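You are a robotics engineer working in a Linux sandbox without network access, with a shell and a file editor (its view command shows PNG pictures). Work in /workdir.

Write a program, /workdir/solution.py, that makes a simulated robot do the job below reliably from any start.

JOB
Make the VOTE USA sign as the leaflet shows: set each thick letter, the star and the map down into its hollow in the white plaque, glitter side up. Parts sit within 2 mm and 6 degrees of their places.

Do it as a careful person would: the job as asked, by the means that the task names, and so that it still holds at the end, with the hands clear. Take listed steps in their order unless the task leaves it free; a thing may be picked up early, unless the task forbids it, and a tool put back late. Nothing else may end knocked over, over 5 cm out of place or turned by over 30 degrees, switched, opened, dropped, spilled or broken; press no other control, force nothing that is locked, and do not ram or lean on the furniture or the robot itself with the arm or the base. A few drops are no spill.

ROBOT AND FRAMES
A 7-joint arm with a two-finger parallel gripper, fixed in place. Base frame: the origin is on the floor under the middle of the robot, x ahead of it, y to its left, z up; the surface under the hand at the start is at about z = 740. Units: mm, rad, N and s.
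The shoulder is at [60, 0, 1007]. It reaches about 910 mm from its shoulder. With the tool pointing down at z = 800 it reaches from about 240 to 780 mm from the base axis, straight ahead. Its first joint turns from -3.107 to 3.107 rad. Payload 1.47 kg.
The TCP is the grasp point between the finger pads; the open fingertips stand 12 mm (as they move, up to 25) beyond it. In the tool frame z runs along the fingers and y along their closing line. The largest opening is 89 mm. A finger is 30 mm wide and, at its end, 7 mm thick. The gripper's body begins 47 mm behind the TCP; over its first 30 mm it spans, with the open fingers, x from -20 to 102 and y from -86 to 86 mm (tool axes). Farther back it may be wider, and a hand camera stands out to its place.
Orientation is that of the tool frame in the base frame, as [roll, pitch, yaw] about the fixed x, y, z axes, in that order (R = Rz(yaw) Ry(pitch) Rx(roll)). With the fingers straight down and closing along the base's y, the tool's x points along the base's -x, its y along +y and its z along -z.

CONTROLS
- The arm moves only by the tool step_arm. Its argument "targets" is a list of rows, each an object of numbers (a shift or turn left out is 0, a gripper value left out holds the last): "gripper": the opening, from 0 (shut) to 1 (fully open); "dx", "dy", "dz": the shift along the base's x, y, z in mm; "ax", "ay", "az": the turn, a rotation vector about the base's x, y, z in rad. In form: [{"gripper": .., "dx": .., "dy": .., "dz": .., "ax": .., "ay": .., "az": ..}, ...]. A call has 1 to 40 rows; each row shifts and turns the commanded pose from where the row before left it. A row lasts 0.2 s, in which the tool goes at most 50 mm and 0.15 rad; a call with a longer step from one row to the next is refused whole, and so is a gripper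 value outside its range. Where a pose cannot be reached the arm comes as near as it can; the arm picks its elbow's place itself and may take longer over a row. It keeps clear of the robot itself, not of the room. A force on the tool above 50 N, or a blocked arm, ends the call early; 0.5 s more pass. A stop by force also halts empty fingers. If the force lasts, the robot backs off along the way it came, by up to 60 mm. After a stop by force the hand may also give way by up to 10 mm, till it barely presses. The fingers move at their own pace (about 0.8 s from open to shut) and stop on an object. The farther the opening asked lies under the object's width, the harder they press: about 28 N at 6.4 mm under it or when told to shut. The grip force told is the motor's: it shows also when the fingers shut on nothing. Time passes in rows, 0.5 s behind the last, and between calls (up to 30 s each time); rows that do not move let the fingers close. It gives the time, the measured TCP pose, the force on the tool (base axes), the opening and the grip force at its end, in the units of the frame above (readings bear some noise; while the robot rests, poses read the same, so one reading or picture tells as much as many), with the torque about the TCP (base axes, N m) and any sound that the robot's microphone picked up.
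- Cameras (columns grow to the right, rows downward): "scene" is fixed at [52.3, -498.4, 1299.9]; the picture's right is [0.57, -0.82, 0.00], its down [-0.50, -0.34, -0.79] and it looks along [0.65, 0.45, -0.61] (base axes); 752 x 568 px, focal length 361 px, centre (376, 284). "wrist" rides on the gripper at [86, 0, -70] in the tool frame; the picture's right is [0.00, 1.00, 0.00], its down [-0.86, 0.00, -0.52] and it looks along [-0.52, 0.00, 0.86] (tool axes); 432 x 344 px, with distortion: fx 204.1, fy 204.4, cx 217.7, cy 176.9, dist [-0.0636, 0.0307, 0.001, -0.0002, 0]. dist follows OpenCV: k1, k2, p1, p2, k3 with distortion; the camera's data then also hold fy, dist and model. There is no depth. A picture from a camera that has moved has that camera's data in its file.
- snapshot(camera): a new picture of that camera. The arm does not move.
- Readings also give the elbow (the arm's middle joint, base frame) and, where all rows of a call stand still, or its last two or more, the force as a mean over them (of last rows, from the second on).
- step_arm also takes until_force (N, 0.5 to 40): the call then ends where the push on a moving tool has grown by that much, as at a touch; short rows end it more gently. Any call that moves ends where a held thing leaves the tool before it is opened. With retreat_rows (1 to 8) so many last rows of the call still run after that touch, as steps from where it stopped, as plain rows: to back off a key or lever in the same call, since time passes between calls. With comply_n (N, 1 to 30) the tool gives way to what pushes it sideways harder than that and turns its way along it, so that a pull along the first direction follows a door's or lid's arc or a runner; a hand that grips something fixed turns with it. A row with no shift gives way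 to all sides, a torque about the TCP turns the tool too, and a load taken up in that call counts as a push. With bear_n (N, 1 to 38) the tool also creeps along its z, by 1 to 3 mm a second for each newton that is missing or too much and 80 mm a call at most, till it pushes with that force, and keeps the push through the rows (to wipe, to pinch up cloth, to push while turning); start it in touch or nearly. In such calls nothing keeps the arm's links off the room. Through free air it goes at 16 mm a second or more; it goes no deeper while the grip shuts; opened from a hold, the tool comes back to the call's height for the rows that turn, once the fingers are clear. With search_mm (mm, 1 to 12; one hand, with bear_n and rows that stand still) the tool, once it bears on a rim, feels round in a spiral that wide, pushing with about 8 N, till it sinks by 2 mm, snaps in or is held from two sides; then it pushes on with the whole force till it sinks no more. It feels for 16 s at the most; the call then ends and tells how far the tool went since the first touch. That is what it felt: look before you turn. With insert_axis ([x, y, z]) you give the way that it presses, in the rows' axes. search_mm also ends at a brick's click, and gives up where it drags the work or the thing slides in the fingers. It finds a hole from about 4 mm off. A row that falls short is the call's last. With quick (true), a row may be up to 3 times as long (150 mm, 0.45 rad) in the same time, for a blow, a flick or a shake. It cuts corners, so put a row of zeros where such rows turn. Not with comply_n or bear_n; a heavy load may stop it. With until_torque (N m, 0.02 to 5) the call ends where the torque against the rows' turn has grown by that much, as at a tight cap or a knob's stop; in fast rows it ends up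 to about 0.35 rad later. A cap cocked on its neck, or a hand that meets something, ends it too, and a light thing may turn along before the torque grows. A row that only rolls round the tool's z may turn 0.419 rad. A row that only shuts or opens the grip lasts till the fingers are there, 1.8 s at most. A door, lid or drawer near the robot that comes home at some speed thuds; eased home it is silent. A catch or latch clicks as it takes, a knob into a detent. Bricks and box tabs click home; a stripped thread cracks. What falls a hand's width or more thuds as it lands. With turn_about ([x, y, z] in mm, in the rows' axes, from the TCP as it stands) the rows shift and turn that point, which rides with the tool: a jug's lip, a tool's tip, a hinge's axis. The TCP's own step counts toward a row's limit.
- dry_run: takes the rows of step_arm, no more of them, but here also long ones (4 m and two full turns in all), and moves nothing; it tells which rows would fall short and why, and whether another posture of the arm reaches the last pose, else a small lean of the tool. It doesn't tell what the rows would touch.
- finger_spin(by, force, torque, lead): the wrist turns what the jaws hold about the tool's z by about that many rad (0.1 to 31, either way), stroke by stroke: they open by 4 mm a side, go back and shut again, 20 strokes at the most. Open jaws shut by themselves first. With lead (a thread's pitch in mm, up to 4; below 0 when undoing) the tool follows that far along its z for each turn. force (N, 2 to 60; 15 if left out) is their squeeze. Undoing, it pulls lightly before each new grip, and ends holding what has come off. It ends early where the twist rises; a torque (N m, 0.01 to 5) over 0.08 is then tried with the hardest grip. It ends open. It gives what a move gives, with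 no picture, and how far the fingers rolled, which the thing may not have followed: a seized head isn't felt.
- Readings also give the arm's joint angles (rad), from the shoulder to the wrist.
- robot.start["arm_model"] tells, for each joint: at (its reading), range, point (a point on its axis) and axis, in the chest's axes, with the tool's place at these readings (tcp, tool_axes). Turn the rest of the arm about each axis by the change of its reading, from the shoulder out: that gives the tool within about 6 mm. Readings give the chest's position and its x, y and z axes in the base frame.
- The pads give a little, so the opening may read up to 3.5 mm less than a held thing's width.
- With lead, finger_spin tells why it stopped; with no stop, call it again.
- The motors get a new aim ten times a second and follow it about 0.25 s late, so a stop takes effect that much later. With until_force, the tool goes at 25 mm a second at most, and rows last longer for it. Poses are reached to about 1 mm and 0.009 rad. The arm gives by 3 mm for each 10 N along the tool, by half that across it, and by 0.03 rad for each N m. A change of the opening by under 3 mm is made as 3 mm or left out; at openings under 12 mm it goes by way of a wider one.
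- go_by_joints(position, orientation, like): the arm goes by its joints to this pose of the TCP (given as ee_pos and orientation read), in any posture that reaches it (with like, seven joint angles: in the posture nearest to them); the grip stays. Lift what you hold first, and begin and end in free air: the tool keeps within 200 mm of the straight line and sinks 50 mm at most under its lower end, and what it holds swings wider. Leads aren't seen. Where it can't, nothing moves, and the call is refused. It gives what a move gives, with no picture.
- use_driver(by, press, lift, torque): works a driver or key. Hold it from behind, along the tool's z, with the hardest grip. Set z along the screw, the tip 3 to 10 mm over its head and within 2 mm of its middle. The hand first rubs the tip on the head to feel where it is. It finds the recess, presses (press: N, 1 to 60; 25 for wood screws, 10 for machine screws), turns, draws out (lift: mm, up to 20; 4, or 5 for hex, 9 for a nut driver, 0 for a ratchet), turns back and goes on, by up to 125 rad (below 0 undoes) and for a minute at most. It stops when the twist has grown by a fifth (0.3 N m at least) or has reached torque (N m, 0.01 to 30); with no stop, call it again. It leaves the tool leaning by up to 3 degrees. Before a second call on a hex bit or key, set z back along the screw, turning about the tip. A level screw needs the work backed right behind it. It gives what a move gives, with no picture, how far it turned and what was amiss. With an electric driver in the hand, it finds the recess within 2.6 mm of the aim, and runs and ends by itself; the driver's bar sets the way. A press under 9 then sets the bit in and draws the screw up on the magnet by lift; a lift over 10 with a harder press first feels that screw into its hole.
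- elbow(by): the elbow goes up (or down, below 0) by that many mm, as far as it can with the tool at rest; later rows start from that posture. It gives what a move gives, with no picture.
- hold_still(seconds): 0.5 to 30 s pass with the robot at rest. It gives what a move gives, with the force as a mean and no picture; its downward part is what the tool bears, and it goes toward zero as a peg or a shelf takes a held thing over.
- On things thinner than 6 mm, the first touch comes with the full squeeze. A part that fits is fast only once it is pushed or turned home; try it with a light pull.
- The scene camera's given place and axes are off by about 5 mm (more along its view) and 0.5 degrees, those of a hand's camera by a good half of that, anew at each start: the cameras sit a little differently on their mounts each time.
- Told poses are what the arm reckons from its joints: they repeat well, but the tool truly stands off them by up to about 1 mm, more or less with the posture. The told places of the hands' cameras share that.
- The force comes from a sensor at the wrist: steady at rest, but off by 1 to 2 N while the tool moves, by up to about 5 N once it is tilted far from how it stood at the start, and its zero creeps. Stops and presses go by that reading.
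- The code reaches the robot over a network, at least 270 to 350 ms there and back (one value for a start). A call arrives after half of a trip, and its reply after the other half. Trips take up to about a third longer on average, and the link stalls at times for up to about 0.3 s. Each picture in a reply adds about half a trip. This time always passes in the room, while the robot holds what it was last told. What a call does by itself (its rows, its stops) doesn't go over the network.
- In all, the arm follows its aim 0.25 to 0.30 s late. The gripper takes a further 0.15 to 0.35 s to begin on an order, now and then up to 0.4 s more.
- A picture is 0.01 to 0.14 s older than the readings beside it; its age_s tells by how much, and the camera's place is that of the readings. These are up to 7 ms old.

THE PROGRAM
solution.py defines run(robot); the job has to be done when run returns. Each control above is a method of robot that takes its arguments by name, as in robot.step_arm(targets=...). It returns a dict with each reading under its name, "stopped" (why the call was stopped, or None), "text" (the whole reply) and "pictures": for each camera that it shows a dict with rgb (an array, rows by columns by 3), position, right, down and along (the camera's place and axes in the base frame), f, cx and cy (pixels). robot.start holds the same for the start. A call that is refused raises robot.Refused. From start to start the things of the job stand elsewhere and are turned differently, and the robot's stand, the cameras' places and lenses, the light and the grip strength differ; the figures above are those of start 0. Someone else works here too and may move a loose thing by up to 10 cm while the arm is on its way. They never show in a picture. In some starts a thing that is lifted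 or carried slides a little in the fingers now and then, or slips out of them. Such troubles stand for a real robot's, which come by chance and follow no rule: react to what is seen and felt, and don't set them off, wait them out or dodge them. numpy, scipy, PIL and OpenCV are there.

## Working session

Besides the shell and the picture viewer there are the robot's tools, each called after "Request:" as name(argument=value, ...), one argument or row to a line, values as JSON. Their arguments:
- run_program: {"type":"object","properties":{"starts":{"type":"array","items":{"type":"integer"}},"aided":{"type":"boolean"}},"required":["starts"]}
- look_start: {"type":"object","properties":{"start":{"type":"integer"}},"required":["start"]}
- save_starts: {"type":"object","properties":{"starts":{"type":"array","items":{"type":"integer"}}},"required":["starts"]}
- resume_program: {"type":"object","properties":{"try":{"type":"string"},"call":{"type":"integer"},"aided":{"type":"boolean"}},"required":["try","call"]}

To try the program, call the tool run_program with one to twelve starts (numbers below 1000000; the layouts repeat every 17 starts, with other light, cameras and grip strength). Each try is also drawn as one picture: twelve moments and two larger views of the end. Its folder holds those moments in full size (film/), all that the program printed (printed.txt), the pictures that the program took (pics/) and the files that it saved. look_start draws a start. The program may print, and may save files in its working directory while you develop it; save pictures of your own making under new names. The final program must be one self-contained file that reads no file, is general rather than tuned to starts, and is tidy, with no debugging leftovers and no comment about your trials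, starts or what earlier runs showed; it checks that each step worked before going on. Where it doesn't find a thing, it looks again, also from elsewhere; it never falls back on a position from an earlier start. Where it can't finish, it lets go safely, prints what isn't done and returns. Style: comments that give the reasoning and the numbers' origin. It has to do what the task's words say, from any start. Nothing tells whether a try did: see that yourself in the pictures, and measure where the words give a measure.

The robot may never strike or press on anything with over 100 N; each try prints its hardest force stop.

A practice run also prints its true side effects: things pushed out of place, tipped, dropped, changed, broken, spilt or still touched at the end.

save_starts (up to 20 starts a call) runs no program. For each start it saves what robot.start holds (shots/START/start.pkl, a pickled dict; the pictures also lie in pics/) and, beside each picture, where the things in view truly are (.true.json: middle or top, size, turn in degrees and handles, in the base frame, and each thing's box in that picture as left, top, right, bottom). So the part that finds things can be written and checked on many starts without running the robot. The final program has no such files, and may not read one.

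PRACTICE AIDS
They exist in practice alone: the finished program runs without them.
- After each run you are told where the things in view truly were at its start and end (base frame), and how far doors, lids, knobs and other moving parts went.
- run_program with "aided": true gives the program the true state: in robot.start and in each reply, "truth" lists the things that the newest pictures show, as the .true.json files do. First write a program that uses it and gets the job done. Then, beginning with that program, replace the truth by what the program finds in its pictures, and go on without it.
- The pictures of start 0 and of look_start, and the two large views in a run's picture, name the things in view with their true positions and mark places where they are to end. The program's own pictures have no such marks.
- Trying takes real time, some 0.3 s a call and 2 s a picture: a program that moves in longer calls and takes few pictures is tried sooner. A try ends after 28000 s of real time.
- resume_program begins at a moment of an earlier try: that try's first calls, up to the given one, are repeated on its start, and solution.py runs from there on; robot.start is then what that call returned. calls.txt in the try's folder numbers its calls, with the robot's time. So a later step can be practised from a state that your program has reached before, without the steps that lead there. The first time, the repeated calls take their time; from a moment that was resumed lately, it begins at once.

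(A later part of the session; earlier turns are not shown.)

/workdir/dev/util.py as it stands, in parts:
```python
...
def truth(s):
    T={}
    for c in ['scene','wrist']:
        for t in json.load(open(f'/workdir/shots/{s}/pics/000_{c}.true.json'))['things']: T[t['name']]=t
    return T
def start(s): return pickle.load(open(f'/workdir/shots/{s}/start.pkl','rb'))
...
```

```bash
cd /workdir; ls; ls dev runs shots; cat dev/util.py dev/explib.py dev/e5.py
```

```text
dev
pics
runs
shots
solution.py
start0
dev:
a.png
av.pkl
b.png
c.png
e1.py
e2.py
e3.py
e4.py
e5.py
explib.py
hand.py
parts1.py
parts2.py
plq.pkl
plq0.py
plq1.py
plq2.pkl
plq2.py
sc0.png
sc1.png
sc2.png
util.py
ws.png

runs:
002_start12
003_start12
004_start12
005_start29
005_start46
005_start63
006_start7
007_start46
008_start0
008_start1
008_start2
008_start3
008_start4
008_start5
008_start6
008_start7
008_start8

shots:
0
1
10
11
12
13
14
15
16
2
3
4
5
6
7
8
9
import numpy as np, cv2, json, pickle
def proj(c,P):
    P=np.asarray(P,float)-np.asarray(c['position'])
    x=P@np.asarray(c['right']); y=P@np.asarray(c['down']); z=P@np.asarray(c['along'])
    z=np.where(z>1,z,np.nan)
    x=x/z;y=y/z
    if 'dist' in c:
        k1,k2,p1,p2,k3=c['dist']; r2=x*x+y*y
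        g=1+k1*r2+k2*r2*r2+k3*r2**3
        x,y=x*g+2*p1*x*y+p2*(r2+2*x*x), y*g+p1*(r2+2*y*y)+2*p2*x*y
    return np.stack([c['f']*x+c['cx'],c.get('fy',c['f'])*y+c['cy']],-1)
def rect(c,cx,cy,yaw,w,h,res,z,interp=cv2.INTER_CUBIC):
    u=(np.arange(int(w/res))+.5)*res-w/2; v=h/2-(np.arange(int(h/res))+.5)*res
    U,V=np.meshgrid(u,v); co,si=np.cos(yaw),np.sin(yaw)
    P=np.stack([cx+co*U-si*V,cy+si*U+co*V,np.full_like(U,z)],-1)
    q=np.nan_to_num(proj(c,P),nan=-100).astype(np.float32)
    return cv2.remap(c['rgb'],q[...,0],q[...,1],interp)
def truth(s):
    T={}
    for c in ['scene','wrist']:
        for t in json.load(open(f'/workdir/shots/{s}/pics/000_{c}.true.json'))['things']: T[t['name']]=t
    return T
def start(s): return pickle.load(open(f'/workdir/shots/{s}/start.pkl','rb'))
def tile(ims,n):
    ims=list(ims)
    while len(ims)%n: ims.append(ims[0]*0)
    return np.vstack([np.hstack(ims[i:i+n]) for i in range(0,len(ims),n)])
def save(p,rgb): cv2.imwrite(p,np.ascontiguousarray(rgb[...,::-1]) if rgb.ndim==3 else rgb)
import numpy as np, pickle, time, os
from scipy.spatial.transform import Rotation as Rot
np.set_printoptions(suppress=True)
def down(yaw, tilt=0.0):
    R=Rot.from_euler('xyz',[np.pi,0,yaw]).as_matrix()
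    return R@Rot.from_rotvec([0,tilt,0]).as_matrix()
class Arm:
    def __init__(s,robot):
        s.robot=robot; s.r=robot.start; s.log=[]
        s.p,s.R=s.meas(); s.tilt=0
        y=np.arctan2(s.R[1,0],s.R[0,0]); az=np.arctan2(s.p[1],s.p[0]-60)
        s.yaw=y+2*np.pi*np.round((az-s.r['joint angles'][6]-y)/(2*np.pi))
    def meas(s): return np.array(s.r['ee_pos']), Rot.from_euler('xyz',s.r['orientation']).as_matrix()
    def rows(s,p,yaw,tilt=0,step=45,astep=.14,g=None):
        d=np.array(p)-s.p
        n=int(max(1,np.ceil(np.linalg.norm(d)/step),np.ceil(np.hypot(yaw-s.yaw,tilt-s.tilt)/astep)))
        out=[]
        for i in range(1,n+1):
            R=down(s.yaw+(yaw-s.yaw)*i/n,s.tilt+(tilt-s.tilt)*i/n)
            w=Rot.from_matrix(R@s.R.T).as_rotvec(); s.R=R
            row=dict(dx=d[0]/n,dy=d[1]/n,dz=d[2]/n,ax=w[0],ay=w[1],az=w[2])
            if g is not None: row['gripper']=g
            out.append(row)
        s.p=np.array(p,float); s.yaw=yaw; s.tilt=tilt
        return out
    def show(s,tag):
        p,R=s.meas()
        print(tag,'t',s.r['time'],'p',p,'err',(p-s.p).round(1),Rot.from_matrix(R@s.R.T).as_rotvec().round(4),'j',s.r['joint angles'],'F',s.r['force'],'open',s.r['opening'],s.r['gripper_force'],s.r['stopped'],[l for l in s.r['text'].split('\n') if l.split(':')[0] not in ('time','ee_pos','orientation','force','moment','opening','gripper_force','joint angles','elbow','chest position','chest axes')])
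    def go(s,rows,tag='',**k):
        while rows:
            s.r=s.robot.step_arm(targets=rows[:40],**k); rows=rows[40:]
        s.show(tag)
        return s.r
    def move(s,p,yaw,tilt=0,tag='',g=None,step=45,**k): return s.go(s.rows(p,yaw,tilt,g=g,step=step)+[{}],tag,**k)
    def elbow(s):
        s.r=s.robot.elbow(by=300); s.show('elbow')
    def snap(s,tag,cam='wrist'):
        r=s.robot.snapshot(camera=cam)
        s.log.append(dict(tag=tag,r={k:v for k,v in s.r.items() if k not in('pictures','truth')},pic=r['pictures'][cam],truth=r.get('truth')))
        return s.log[-1]
    def dump(s): pickle.dump(s.log,open('log.pkl','wb'))
def run(robot):
    a=Arm(robot); a.show=lambda tag:None
    T={t['name']:t for t in robot.start['truth']}
    a.log.append(dict(tag='start',pic=robot.start['pictures']['scene'],truth=robot.start['truth']))
    c=np.array(T['sign plaque']['centre'][:2])
    d=c-[60,0]; az=np.arctan2(d[1],d[0]); u=d/np.linalg.norm(d)
    p=np.r_[c-u*30,1040]
    sg=np.sign(robot.start['joint angles'][6])
    a.move(p,az-sg*2.5); a.elbow()
    for j in (2.5,1.25,0,-1.25,-2.5):
        a.move(p,az-sg*j); a.snap('high')
    for j,z,t in ((-1.57,880,0),(-1.57,860,.5),(0,880,0),(1.57,860,.5),(1.57,880,0)):
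        a.move(np.r_[c-u*30,z],az-sg*j,t); a.snap('low')
    a.snap('scene','scene')
    if robot.start['ee_pos'][1]>360:
        def go(**k):
            r=robot.step_arm(targets=[k,{}]); print(k,r['ee_pos'],r['orientation'])
        for ax in ('dx','dy'):
            for s in (.2,.2,.2,.2,.2,.2,-.2,-.2,-.2,-.2,-.2,-.2,.5,.5,-.5,-.5): go(**{ax:s})
        for s in (-1,-1,-1,-1,-2,-2,1,1,1,2): go(dz=s)
        for s in (.004,.004,.004,-.004,-.004,-.004): go(az=s)
    a.dump()
```

```bash
cd /workdir; cat dev/plq1.py dev/plq2.py dev/parts2.py; python3 dev/parts2.py 2>&1 | tail -30
```

```text
from util import *
from scipy import ndimage as ni
from scipy.spatial.transform import Rotation as Rot
from scipy.optimize import least_squares
import sys
np.set_printoptions(suppress=True,precision=3,linewidth=160)
RES=.1;W,H=280,154
def contours(N,res,level,w=W,h=H):
    m=(N>level).astype(np.uint8)
    cs,_=cv2.findContours(m,cv2.RETR_LIST,cv2.CHAIN_APPROX_NONE)
    out=[]
    for c in cs:
        if cv2.contourArea(c)*res*res<300: continue
        c=c[:,0].astype(float)
        c=ni.gaussian_filter1d(c,3,axis=0,mode='wrap')
        out.append(np.stack([(c[:,0]+.5)*res-w/2,h/2-(c[:,1]+.5)*res],1))
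    return out
def resample(c,step):
    c=np.vstack([c,c[:1]]); s=np.r_[0,np.cumsum(np.linalg.norm(np.diff(c,axis=0),axis=1))]
    t=np.arange(0,s[-1],step); f=lambda t:np.stack([np.interp(t%s[-1],s,c[:,i]) for i in (0,1)],1)
    d=f(t+.7)-f(t-.7); d/=np.linalg.norm(d,axis=1)[:,None]
    return f(t),np.stack([d[:,1],-d[:,0]],1)
def area(c): return .5*np.sum(c[:,0]*np.roll(c[:,1],-1)-c[:,1]*np.roll(c[:,0],-1))
def model(cs,step=1.5):
    P=[];N=[]
    for c in cs:
        if area(c)<0:c=c[::-1]
        p,n=resample(c,step)
        P.append(p);N.append(n if area(c)<10000 else -n)   # towards white
    return np.vstack(P),np.vstack(N)
def camfix(c,v):
    A=np.array([c['right'],c['down'],c['along']]).T
    A2=A@Rot.from_rotvec(v[3:6]/200).as_matrix()
    d=dict(c); d['position']=c['position']+A@v[:3]; d['right'],d['down'],d['along']=A2.T
    if len(v)>6: d['f']=c['f']*(1+v[6]/100); d['fy']=c['fy']*(1+v[6]/100)
    if len(v)>7: d['cx']=c['cx']+v[7]; d['cy']=c['cy']+v[8]
    if len(v)>9: d['dist']=c['dist']+np.array([v[9]/100,0,0,0,0])
    return d
def world(P,pose=(446,-69,-np.pi/2,758)):
    co,si=np.cos(pose[2]),np.sin(pose[2])
    return np.stack([pose[0]+co*P[...,0]-si*P[...,1],pose[1]+si*P[...,0]+co*P[...,1],np.full(P.shape[:-1],pose[3])],-1)
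def measure(c,P,N,reach):
    img=c['rgb'][...,0].astype(np.float32)
    q=proj(c,world(P)); t=proj(c,world(P+.1*np.stack([N[:,1],-N[:,0]],1)))-q; n0=proj(c,world(P+.1*N))-q
    n=np.stack([t[:,1],-t[:,0]],1); n/=np.linalg.norm(n,axis=1)[:,None]; n*=np.sign((n*n0).sum(1))[:,None]
    s=np.arange(-reach-1,reach+1.01,.25)
    Q=np.nan_to_num(q[:,None]+s[None,:,None]*n[:,None],nan=-100).astype(np.float32)
    v=cv2.remap(img,Q[...,0],Q[...,1],cv2.INTER_CUBIC,borderMode=cv2.BORDER_REPLICATE)
    g=(v[:,8:]-v[:,:-8]); s=s[4:-4]
    k=np.clip(np.argmax(g,1),1,len(s)-2); i=np.arange(len(k))
    a,b,d=g[i,k-1],g[i,k],g[i,k+1]
    off=s[k]+.25*np.clip(.5*(a-d)/np.minimum(a-2*b+d,-1e-6),-1,1)
    ok=(q[:,0]>4)&(q[:,0]<427)&(q[:,1]>4)&(q[:,1]<320)&(b>.25*v[i,k+8])&(v[i,k+8]>50)&(abs(off)<reach-.3)
    return q+off[:,None]*n,n,ok
def fitview(c,P,N,v0=None,reaches=(10,7,5,3,2,2)):
    v=np.zeros(7) if v0 is None else v0
    for reach in reaches:
        m,n,ok=measure(camfix(c,v[:6]),P,N,reach)
        f=lambda v:np.r_[((proj(camfix(c,v[:6]),world(P[ok]))-m[ok])*n[ok]).sum(1)+v[6],v[:6]*.02,v[6]*(1 if reach<4 else 100)]
        r=least_squares(f,v,loss='cauchy',f_scale=reach/6); v=r.x
    return v,m[ok],n[ok],ok,np.median(abs(r.fun))
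def norm(im,res):
    r=im[...,0].astype(np.float32)
    k=int(2/res); small=cv2.resize(r,None,fx=1/k,fy=1/k,interpolation=cv2.INTER_AREA)
    return r
if __name__=='__main__':
    runs={s:pickle.load(open(f'../runs/005_start{s}/log.pkl','rb')) for s in (29,46,63)}
    im=rect(runs[29][1]['pic'],446,-69,-np.pi/2,300,170,.2,758).astype(float)
    im=ni.gaussian_filter(im,(2,2,0))
    bg=ni.gaussian_filter(ni.grey_closing(im[...,0],size=(130,130)),20)
    Nn=np.where(im[...,2]>im[...,0]*1.22,0,im[...,0])/np.maximum(bg,120)
    cs=contours(Nn,.2,.62,300,170); print([int(abs(area(c))) for c in cs])
    big=max(cs,key=lambda c:abs(area(c))); ctr=(big.max(0)+big.min(0))/2; print(ctr,big.max(0)-big.min(0))
    cs=[c-ctr for c in cs if c is not big]
    t=np.linspace(0,np.pi/2,12); rr=np.vstack([np.array([sx*122,sy*59])+8*np.stack([np.cos(t+k*np.pi/2),np.sin(t+k*np.pi/2)],1) for k,(sx,sy) in enumerate([(1,1),(-1,1),(-1,-1),(1,-1)])])
    cs.append(rr)
    V={}
    for it in range(3):
        P,N=model(cs)
        acc=np.zeros((int(H/RES),int(W/RES)));wt=acc.copy()
        U,Vv=np.meshgrid((np.arange(acc.shape[1])+.5)*RES-W/2,H/2-(np.arange(acc.shape[0])+.5)*RES)
        G=world(np.stack([U,Vv],-1))
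        wm=np.zeros(acc.shape,np.uint8)
        for c in sorted(cs,key=lambda c:-abs(area(c))):
            cv2.fillPoly(wm,[np.round(np.stack([(c[:,0]+W/2)/RES,(H/2-c[:,1])/RES],1)).astype(np.int32)],1 if abs(area(c))>10000 else 0)
        wm=cv2.erode(wm,np.ones((35,35),np.uint8)).astype(np.float32)
        for s,L in runs.items():
            prev=None
            for i,l in enumerate(L):
                if l['tag']!='plaque': continue
                c=l['pic']
                v,m,n,ok,e=fitview(c,P,N,V.get((s,i),prev),*([] if it==0 else [(3,2,2)])); V[s,i]=v
                if e<.3: prev=v if prev is None else prev
                if it==2: print(s,i,v,ok.sum(),round(e,3))
                if i>11 and i<len(L)-4 or i==1 or e>.3: continue
                cc=camfix(c,v[:6]); q=proj(cc,G).astype(np.float32)
                r=cv2.remap(c['rgb'][...,0].astype(np.float32),q[...,0],q[...,1],cv2.INTER_CUBIC)
                fm=np.ones((344,432),np.float32); fm[200:,:160]=0; fm[200:,275:]=0; fm[215:]=0; fm[:3]=0
                w=cv2.remap(fm,q[...,0],q[...,1],cv2.INTER_LINEAR)
                sm=lambda x:cv2.resize(cv2.GaussianBlur(cv2.resize(x,None,fx=.1,fy=.1,interpolation=cv2.INTER_AREA),(0,0),5),x.shape[::-1])
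                wh=sm(r*wm*w)/(sm(wm*w)+1e-6)
                d=G-cc['position']; ang=np.hypot(d[...,0],d[...,1])/abs(d[...,2])
                w=w*np.exp(-(ang/.3)**2)*(sm(wm*w)>1e-4)
                acc+=w*r/np.maximum(wh,20); wt+=w
        A=acc/np.maximum(wt,1e-9)
        cs=[c for c in contours(A,RES,.55) if abs(area(c))<10000]+[rr]
    save('a.png',np.clip(cv2.resize(A,None,fx=.7,fy=.7)*220,0,255).astype(np.uint8))
    pickle.dump((cs,V,A),open('plq.pkl','wb'))
    for c in cs: print(((c.max(0)+c.min(0))/2),c.max(0)-c.min(0))
from plq1 import *
cs,V,A=pickle.load(open('plq.pkl','rb'))
# outer edge by gradient, then the homography that makes it the exact rectangle
def px(P): return np.stack([(P[...,0]+W/2)/RES-.5,(H/2-P[...,1])/RES-.5],-1)
def edge(P,N,reach=1.5):
    s=np.arange(-reach,reach,.02); Q=px(P[:,None]+s[None,:,None]*N[:,None]).astype(np.float32)
    v=cv2.remap(A.astype(np.float32),Q[...,0],Q[...,1],cv2.INTER_LINEAR)
    g=ni.gaussian_filter1d(v,12,axis=1,order=1)
    return P+s[np.argmax(g,1)][:,None]*N
P=[];N=[]
for x in np.linspace(-115,115,60): P+=[(x,67),(x,-67)];N+=[(0,-1),(0,1)]
for y in np.linspace(-52,52,40): P+=[(130,y),(-130,y)];N+=[(-1,0),(1,0)]
P=np.array(P,float);N=np.array(N,float);M=edge(P,N)
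def hom(h,P): return (P+h[:2]+P@h[2:6].reshape(2,2)/100)/(1+P@h[6:8]/1e4)[:,None]
r=least_squares(lambda h:((hom(h,M)-P)*N).sum(1),np.zeros(8)); print(r.x,r.fun.std())
out=[]
for c in cs[:-1]:
    p,n=model([c],.25); m=edge(p,n,.6)
    print('grad vs level',np.median(((m-p)*n).sum(1)))
    out.append(hom(r.x,p))
for c in out: print(((c.max(0)+c.min(0))/2),c.max(0)-c.min(0))
for sx,sy in [(1,1),(-1,1),(1,-1),(-1,-1)]:
    m=hom(r.x,edge(np.array([[sx*127.3,sy*64.3]]),np.array([[-sx,-sy]])/2**.5))[0]; print('radius',(197-abs(m).sum())/2/(1-.7071))
t=np.linspace(0,np.pi/2,12); rr=np.vstack([np.array([sx*121,sy*58])+9*np.stack([np.cos(t+k*np.pi/2),np.sin(t+k*np.pi/2)],1) for k,(sx,sy) in enumerate([(1,1),(-1,1),(-1,-1),(1,-1)])])
cs=out+[rr]; pickle.dump(cs,open('plq2.pkl','wb'))
P,N=model(cs,3)
for s in (29,46,63):
    L=pickle.load(open(f'../runs/005_start{s}/log.pkl','rb'))
    obs=[]
    for i,l in enumerate(L):
        if l['tag']!='plaque': continue
        v,m,n,ok,e=fitview(l['pic'],P,N,V[s,i],(3,2,2)); obs.append((l['pic'],P[ok],m,n,v))
    for k in (6,7,10):
        def f(x,split=False):
            R=[((proj(camfix(c,x[5:]),world(p,(446+x[0],-69+x[1],-np.pi/2+x[2]/100,758+x[3])))-m)*n).sum(1)+x[4] for c,p,m,n,v in obs]
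            return R if split else np.concatenate(R)
        r=least_squares(f,np.r_[np.zeros(5),obs[0][4][:6],np.zeros(k-6)],loss='cauchy',f_scale=.5)
        print(s,k,r.x,np.median(abs(r.fun)))
        if k==6:
            o=[]
            for c,p,m,n,v in obs:
                g=lambda x:((proj(camfix(c,r.x[5:]),world(p,(446+x[0],-69+x[1],-np.pi/2+x[2]/100,758+r.x[3])))-m)*n).sum(1)+x[3]
                o.append(least_squares(g,np.zeros(4),loss='cauchy',f_scale=.5).x)
            print(np.array(o).T.round(2))
from plq1 import *
from scipy.spatial import cKDTree
cs=pickle.load(open('plq2.pkl','rb'))
names=['U','A','S','map','T','E','V','O','star']
def inset(c,d):
    res=.05; m=np.zeros((1800,1800),np.uint8); cv2.fillPoly(m,[np.round(np.stack([(c[:,0]+45)/res-.5,(45-c[:,1])/res-.5],1)*16).astype(np.int32)],1,shift=4)
    D=cv2.distanceTransform(m,cv2.DIST_L2,cv2.DIST_MASK_PRECISE)*res
    return contours(D,res,d,90,90)[0]
for nm,c in zip(names,cs):
    ctr=(c.max(0)+c.min(0))/2; part=inset(c-ctr,.76)
    if area(part)<0: part=part[::-1]
    ap=cv2.approxPolyDP(part.astype(np.float32)[:,None],.13 if nm in('S','map','U') else .25,True)[:,0]
    print(nm,ctr.round(2),np.ptp(part,axis=0),len(ap),' '.join('%.1f,%.1f'%tuple(p) for p in ap))
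    if nm=='S':
        def f(x):
            a=np.pi+x[2]/20; R=np.array([[np.cos(a),-np.sin(a)],[np.sin(a),np.cos(a)]])
            return cKDTree(part).query(part[::10]@R.T+x[:2])[0]
        r=least_squares(f,[.1,.1,.1]); print('S sym',r.x,r.fun.max(),r.fun.mean())
    if nm=='O':
        r=np.linalg.norm(part,axis=1); a=np.arctan2(part[:,1],part[:,0]); print([round(r[abs(a-k)<.1].mean(),2) for k in np.arange(-3,3,.3)])
    if nm=='star':
        q=part-[0,-2.25]; r=np.linalg.norm(q,axis=1); a=np.degrees(np.arctan2(q[:,0],q[:,1]))%360
        for k in range(10):
            m=abs((a-36*k+180)%360-180)<12; i=np.argmax(r[m]*(-1)**k); print(round(a[m][i],1),round(r[m][i],2),end=' | ')
AV=pickle.load(open('av.pkl','rb'))
for nm in 'OA':
    im=AV[nm]; g=(im[...,0]+im[...,1])/2-im[...,2]*.9 ; g=ni.gaussian_filter(g,3); 
    lev=(np.percentile(g,95)*.75+g[300,380] if nm=='A' else np.percentile(g,95)*.75+g[300,380])/2
    cc,_=cv2.findContours((g>lev).astype(np.uint8),cv2.RETR_LIST,cv2.CHAIN_APPROX_NONE)
    for c in cc:
        if len(c)>150:
            c=np.stack([(c[:,0,0]+.5)*.1-38,30-(c[:,0,1]+.5)*.1],1).astype(np.float32); print('\n',nm,c.min(0),c.max(0),cv2.fitEllipse(c) if nm=='O' else cv2.minEnclosingTriangle(c[:,None])[1].ravel())
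Traceback (most recent call last):
  File "/workdir/dev/parts2.py", line 3, in <module>
    cs=pickle.load(open('plq2.pkl','rb'))
                   ~~~~^^^^^^^^^^^^^^^^^
FileNotFoundError: [Errno 2] No such file or directory: 'plq2.pkl'
```

View /workdir/start0/pics/000_scene.png

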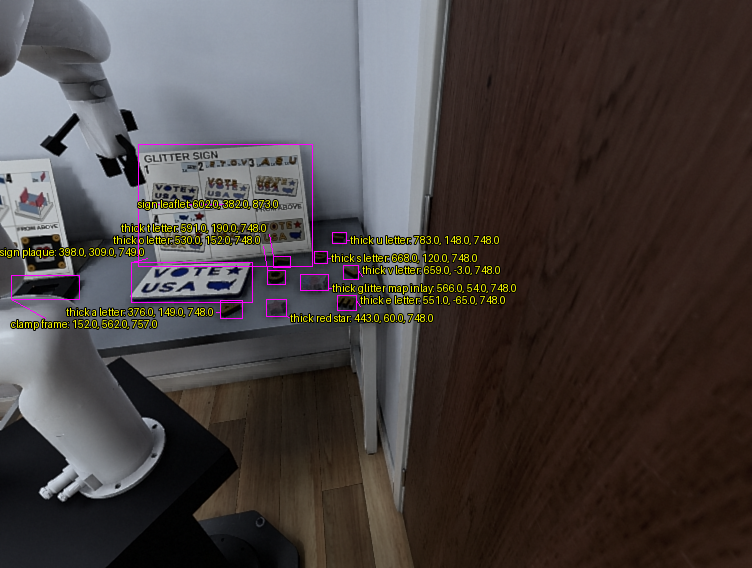

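```bash
cd /workdir/dev; python3 parts2.py 2>&1 | tail -30; cd ..; python3 - <<'E'
import sys; sys.path.insert(0,'dev')
from util import *
for s in range(17):
    T=truth(s); st=start(s)
    print(s,'ee',np.round(st['ee_pos']), 'j7',st['joint angles'][6], 'plq',T['sign plaque']['centre'][:2],T['sign plaque']['yaw'],'leaf',T['sign leaflet']['centre'][:2],T['sign leaflet']['yaw'], 'scene',np.round(st['pictures']['scene']['position']))
E
```

```text
U [-96.12 -32.16] [33.15 40.15] 40 -16.2,19.8 -16.5,19.4 -16.5,-6.0 -15.8,-9.5 -14.1,-13.3 -11.4,-16.4 -9.5,-17.6 -5.3,-19.2 -1.3,-20.1 2.0,-20.0 5.2,-19.3 9.2,-17.8 12.0,-15.8 14.9,-12.4 15.9,-9.5 16.5,-6.2 16.6,18.5 16.3,19.7 15.9,20.0 8.6,20.0 8.0,19.9 7.6,19.6 7.4,17.9 7.5,-2.8 7.4,-5.8 6.9,-7.8 6.2,-8.7 4.3,-10.0 1.6,-10.8 -0.9,-10.8 -2.9,-10.4 -5.0,-9.4 -6.5,-8.1 -7.1,-6.7 -7.4,-5.0 -7.3,18.5 -7.6,19.7 -7.9,20.0 -8.6,20.1 -15.1,20.1
A [ -4.1  -32.08] [45.086 40.15 ] 20 -5.0,19.8 -17.6,-8.6 -21.4,-16.1 -22.5,-18.9 -22.4,-19.7 -21.4,-20.0 -12.7,-19.9 -12.0,-19.0 -9.7,-12.8 -8.1,-11.3 6.6,-11.2 8.4,-11.4 9.4,-12.3 12.3,-18.8 13.1,-19.7 14.6,-20.1 22.2,-19.9 22.6,-19.3 5.1,19.7 3.8,20.1
S [-53.05 -32.12] [33.624 41.234] 81 -8.6,19.4 -11.3,17.8 -12.9,16.5 -14.6,14.4 -16.3,11.0 -16.4,9.3 -16.1,6.1 -14.8,3.3 -13.7,1.9 -11.5,-0.2 -9.6,-1.4 -5.8,-3.4 1.4,-4.5 4.2,-5.4 5.3,-5.9 6.5,-6.9 7.1,-7.9 7.1,-8.7 6.7,-9.6 6.2,-10.2 4.6,-11.1 2.7,-11.6 -1.9,-11.6 -4.8,-11.1 -6.3,-10.4 -7.6,-9.2 -8.6,-7.2 -9.4,-6.9 -12.7,-7.9 -15.9,-8.7 -16.6,-9.0 -16.8,-9.5 -16.7,-10.2 -15.8,-13.0 -14.2,-15.3 -11.6,-17.6 -8.8,-19.0 -5.3,-20.0 0.4,-20.6 3.9,-20.5 6.4,-20.0 9.5,-18.9 12.6,-16.8 14.5,-14.3 15.7,-12.0 16.3,-9.9 16.2,-6.3 15.7,-4.9 14.0,-2.2 11.2,0.4 9.0,2.0 6.0,3.2 3.5,3.9 -1.1,4.7 -4.2,5.7 -5.2,6.2 -6.6,7.3 -7.1,8.2 -7.2,9.0 -6.7,9.9 -5.8,10.8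 -4.1,11.6 -0.9,11.8 3.0,11.6 4.7,11.3 6.6,10.4 7.5,9.4 8.5,7.5 8.9,7.2 9.4,7.2 12.4,7.9 16.5,9.2 16.8,10.0 16.0,12.7 14.0,15.6 11.6,17.7 8.8,19.2 6.2,20.0 2.8,20.5 -3.3,20.6 -6.1,20.2
S sym [-0.037  0.145  0.015] 0.24278087123789963 0.07775364471160538
map [ 75.95 -31.97] [69.513 47.986] 96 34.6,19.2 33.8,20.7 33.5,22.4 33.0,23.2 32.0,24.0 31.2,23.7 30.1,22.9 29.7,22.1 29.2,18.5 28.7,17.3 27.6,16.4 24.6,14.9 23.5,13.0 21.5,11.5 20.4,9.1 19.8,8.7 19.1,8.5 18.4,8.7 18.0,9.1 17.4,11.0 16.1,13.1 15.4,13.9 13.4,14.9 10.4,15.7 7.7,15.9 5.9,17.0 4.6,17.4 -0.8,17.7 -6.1,17.2 -10.9,17.2 -12.4,17.0 -19.1,17.2 -23.5,17.5 -28.1,18.7 -30.1,18.5 -31.8,17.8 -32.9,17.6 -33.5,16.8 -33.6,14.1 -34.8,4.5 -34.6,2.7 -32.9,-3.0 -30.8,-7.3 -26.6,-11.6 -22.8,-13.3 -19.9,-14.8 -16.5,-15.2 -14.8,-15.0 -12.0,-15.1 -9.5,-17.5 -7.8,-18.7 -6.8,-18.9 -4.7,-19.0 -3.5,-19.5 -2.6,-20.4 -1.5,-22.7 -0.4,-23.5 1.5,-24.0 2.3,-23.8 2.6,-23.3 2.9,-21.7 3.4,-20.7 4.9,-19.1 6.5,-18.1 7.6,-17.7 10.0,-18.0 10.8,-17.9 12.5,-17.2 13.5,-16.0 14.2,-15.5 17.9,-14.9 19.0,-14.9 20.3,-15.6 21.7,-18.2 23.9,-21.4 24.6,-21.6 25.9,-21.5 26.6,-21.2 27.1,-20.7 27.3,-19.6 26.9,-17.0 24.8,-12.8 24.3,-11.2 24.4,-10.3 25.8,-7.4 29.8,-2.3 29.9,-1.6 29.4,1.6 30.0,3.9 30.0,7.2 30.6,8.3 33.0,10.2 33.4,10.8 33.1,14.0 33.4,15.1 34.6,18.0
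T [ 1.97 32.04] [34.15  40.047] 19 -16.5,19.8 -17.1,18.6 -17.1,11.6 -16.8,10.9 -6.3,10.9 -5.4,10.5 -4.9,9.7 -4.8,-19.3 -3.5,-19.9 4.2,-19.9 4.6,-18.7 4.6,9.7 5.2,10.5 6.2,10.9 16.6,10.9 17.0,11.8 17.1,15.5 16.8,19.2 15.7,19.9
E [43.78 32.12] [28.047 40.117] 26 -13.6,19.9 -14.0,18.8 -13.7,-19.7 -13.0,-20.0 13.7,-20.0 14.0,-12.7 13.3,-11.7 -2.8,-11.5 -4.0,-10.9 -4.4,-9.9 -4.4,-5.7 -4.0,-4.8 -3.1,-4.3 11.9,-4.2 12.2,-3.6 12.0,3.5 11.1,4.0 -3.3,4.0 -4.4,5.3 -4.4,9.5 -4.0,10.9 -2.7,11.5 13.7,11.3 14.0,12.2 13.8,19.4 12.6,19.9
V [-98.15  32.05] [39.315 39.955] 17 -19.4,19.8 -19.5,18.7 -5.0,-19.4 -4.0,-20.0 4.8,-19.8 17.6,12.9 19.6,19.3 18.4,19.8 11.7,19.8 9.6,19.3 1.4,-4.3 0.9,-5.1 0.1,-5.5 -0.8,-5.1 -1.3,-4.2 -9.7,19.3 -11.3,19.9
O [-47.1   31.82] [42.847 42.75 ] 32 -3.0,21.3 -8.2,20.0 -11.1,18.4 -14.4,15.9 -18.0,11.8 -19.7,8.8 -20.8,5.1 -21.4,0.0 -21.1,-3.5 -20.2,-7.0 -18.6,-10.5 -16.4,-13.8 -13.4,-16.6 -10.0,-18.7 -4.8,-20.8 -2.6,-21.3 2.4,-21.3 6.6,-20.3 9.5,-19.1 13.7,-16.4 15.9,-14.4 19.1,-9.8 20.9,-5.2 21.4,-0.5 21.2,2.5 20.4,6.3 19.4,9.1 16.5,13.5 13.7,16.5 9.0,19.4 6.2,20.5 0.9,21.4
[np.float64(21.34), np.float64(21.34), np.float64(21.35), np.float64(21.21), np.float64(21.31), np.float64(21.38), np.float64(21.34), np.float64(21.31), np.float64(21.35), np.float64(21.49), np.float64(21.4), np.float64(21.37), np.float64(21.36), np.float64(21.39), np.float64(21.39), np.float64(21.36), np.float64(21.48), np.float64(21.49), np.float64(21.42), np.float64(21.51)]
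star [95.   32.13] [44.624 42.871] 32 -0.3,21.4 -0.9,20.8 -6.2,8.3 -7.0,7.3 -9.8,6.6 -21.5,6.0 -22.3,5.4 -21.8,4.0 -11.9,-4.7 -11.3,-5.7 -11.8,-9.8 -14.3,-20.7 -13.7,-21.4 -12.9,-21.3 -1.2,-14.2 -0.1,-13.8 1.4,-14.4 12.7,-21.2 13.6,-21.3 14.2,-20.1 12.8,-15.0 11.1,-6.7 11.2,-5.8 16.4,-0.6 21.8,3.9 22.2,5.1 21.3,6.0 10.0,6.6 6.7,7.3 2.6,16.1 1.0,20.5 0.4,21.3
359.8 23.66 | 35.1 11.69 | 71.6 23.41 | 107.5 11.71 | 144.0 23.49 | 180.6 11.58 | 215.9 23.54 | 252.9 11.79 | 289.0 23.54 | 323.9 11.84 | 
 O [-11.95 -12.25] [11.85 12.25] ((-0.03262390196323395, -0.005861710757017136), (23.607179641723633, 24.441055297851562), 177.52374267578125)

 O [-21.45 -20.95] [21.35 21.55] ((0.032032329589128494, 0.25761592388153076), (42.51369094848633, 42.830169677734375), 53.329227447509766)

 A [-4.65 -3.05] [4.85 7.65] [ 0.035  9.575  5.524 -3.05  -5.454 -3.05 ]

 A [-22.05 -20.15] [21.95 20.25] [ -0.081  31.753  22.894 -19.688 -23.31  -20.196]
0 ee [ 366.  370. 1027.] j7 -2.262 plq [398.0, 309.0] -52.0 leaf [602.0, 382.0] -45.0 scene [  52. -498. 1300.]Traceback (most recent call last):
  File "<stdin>", line 5, in <module>
KeyError: 'sign leaflet'
```

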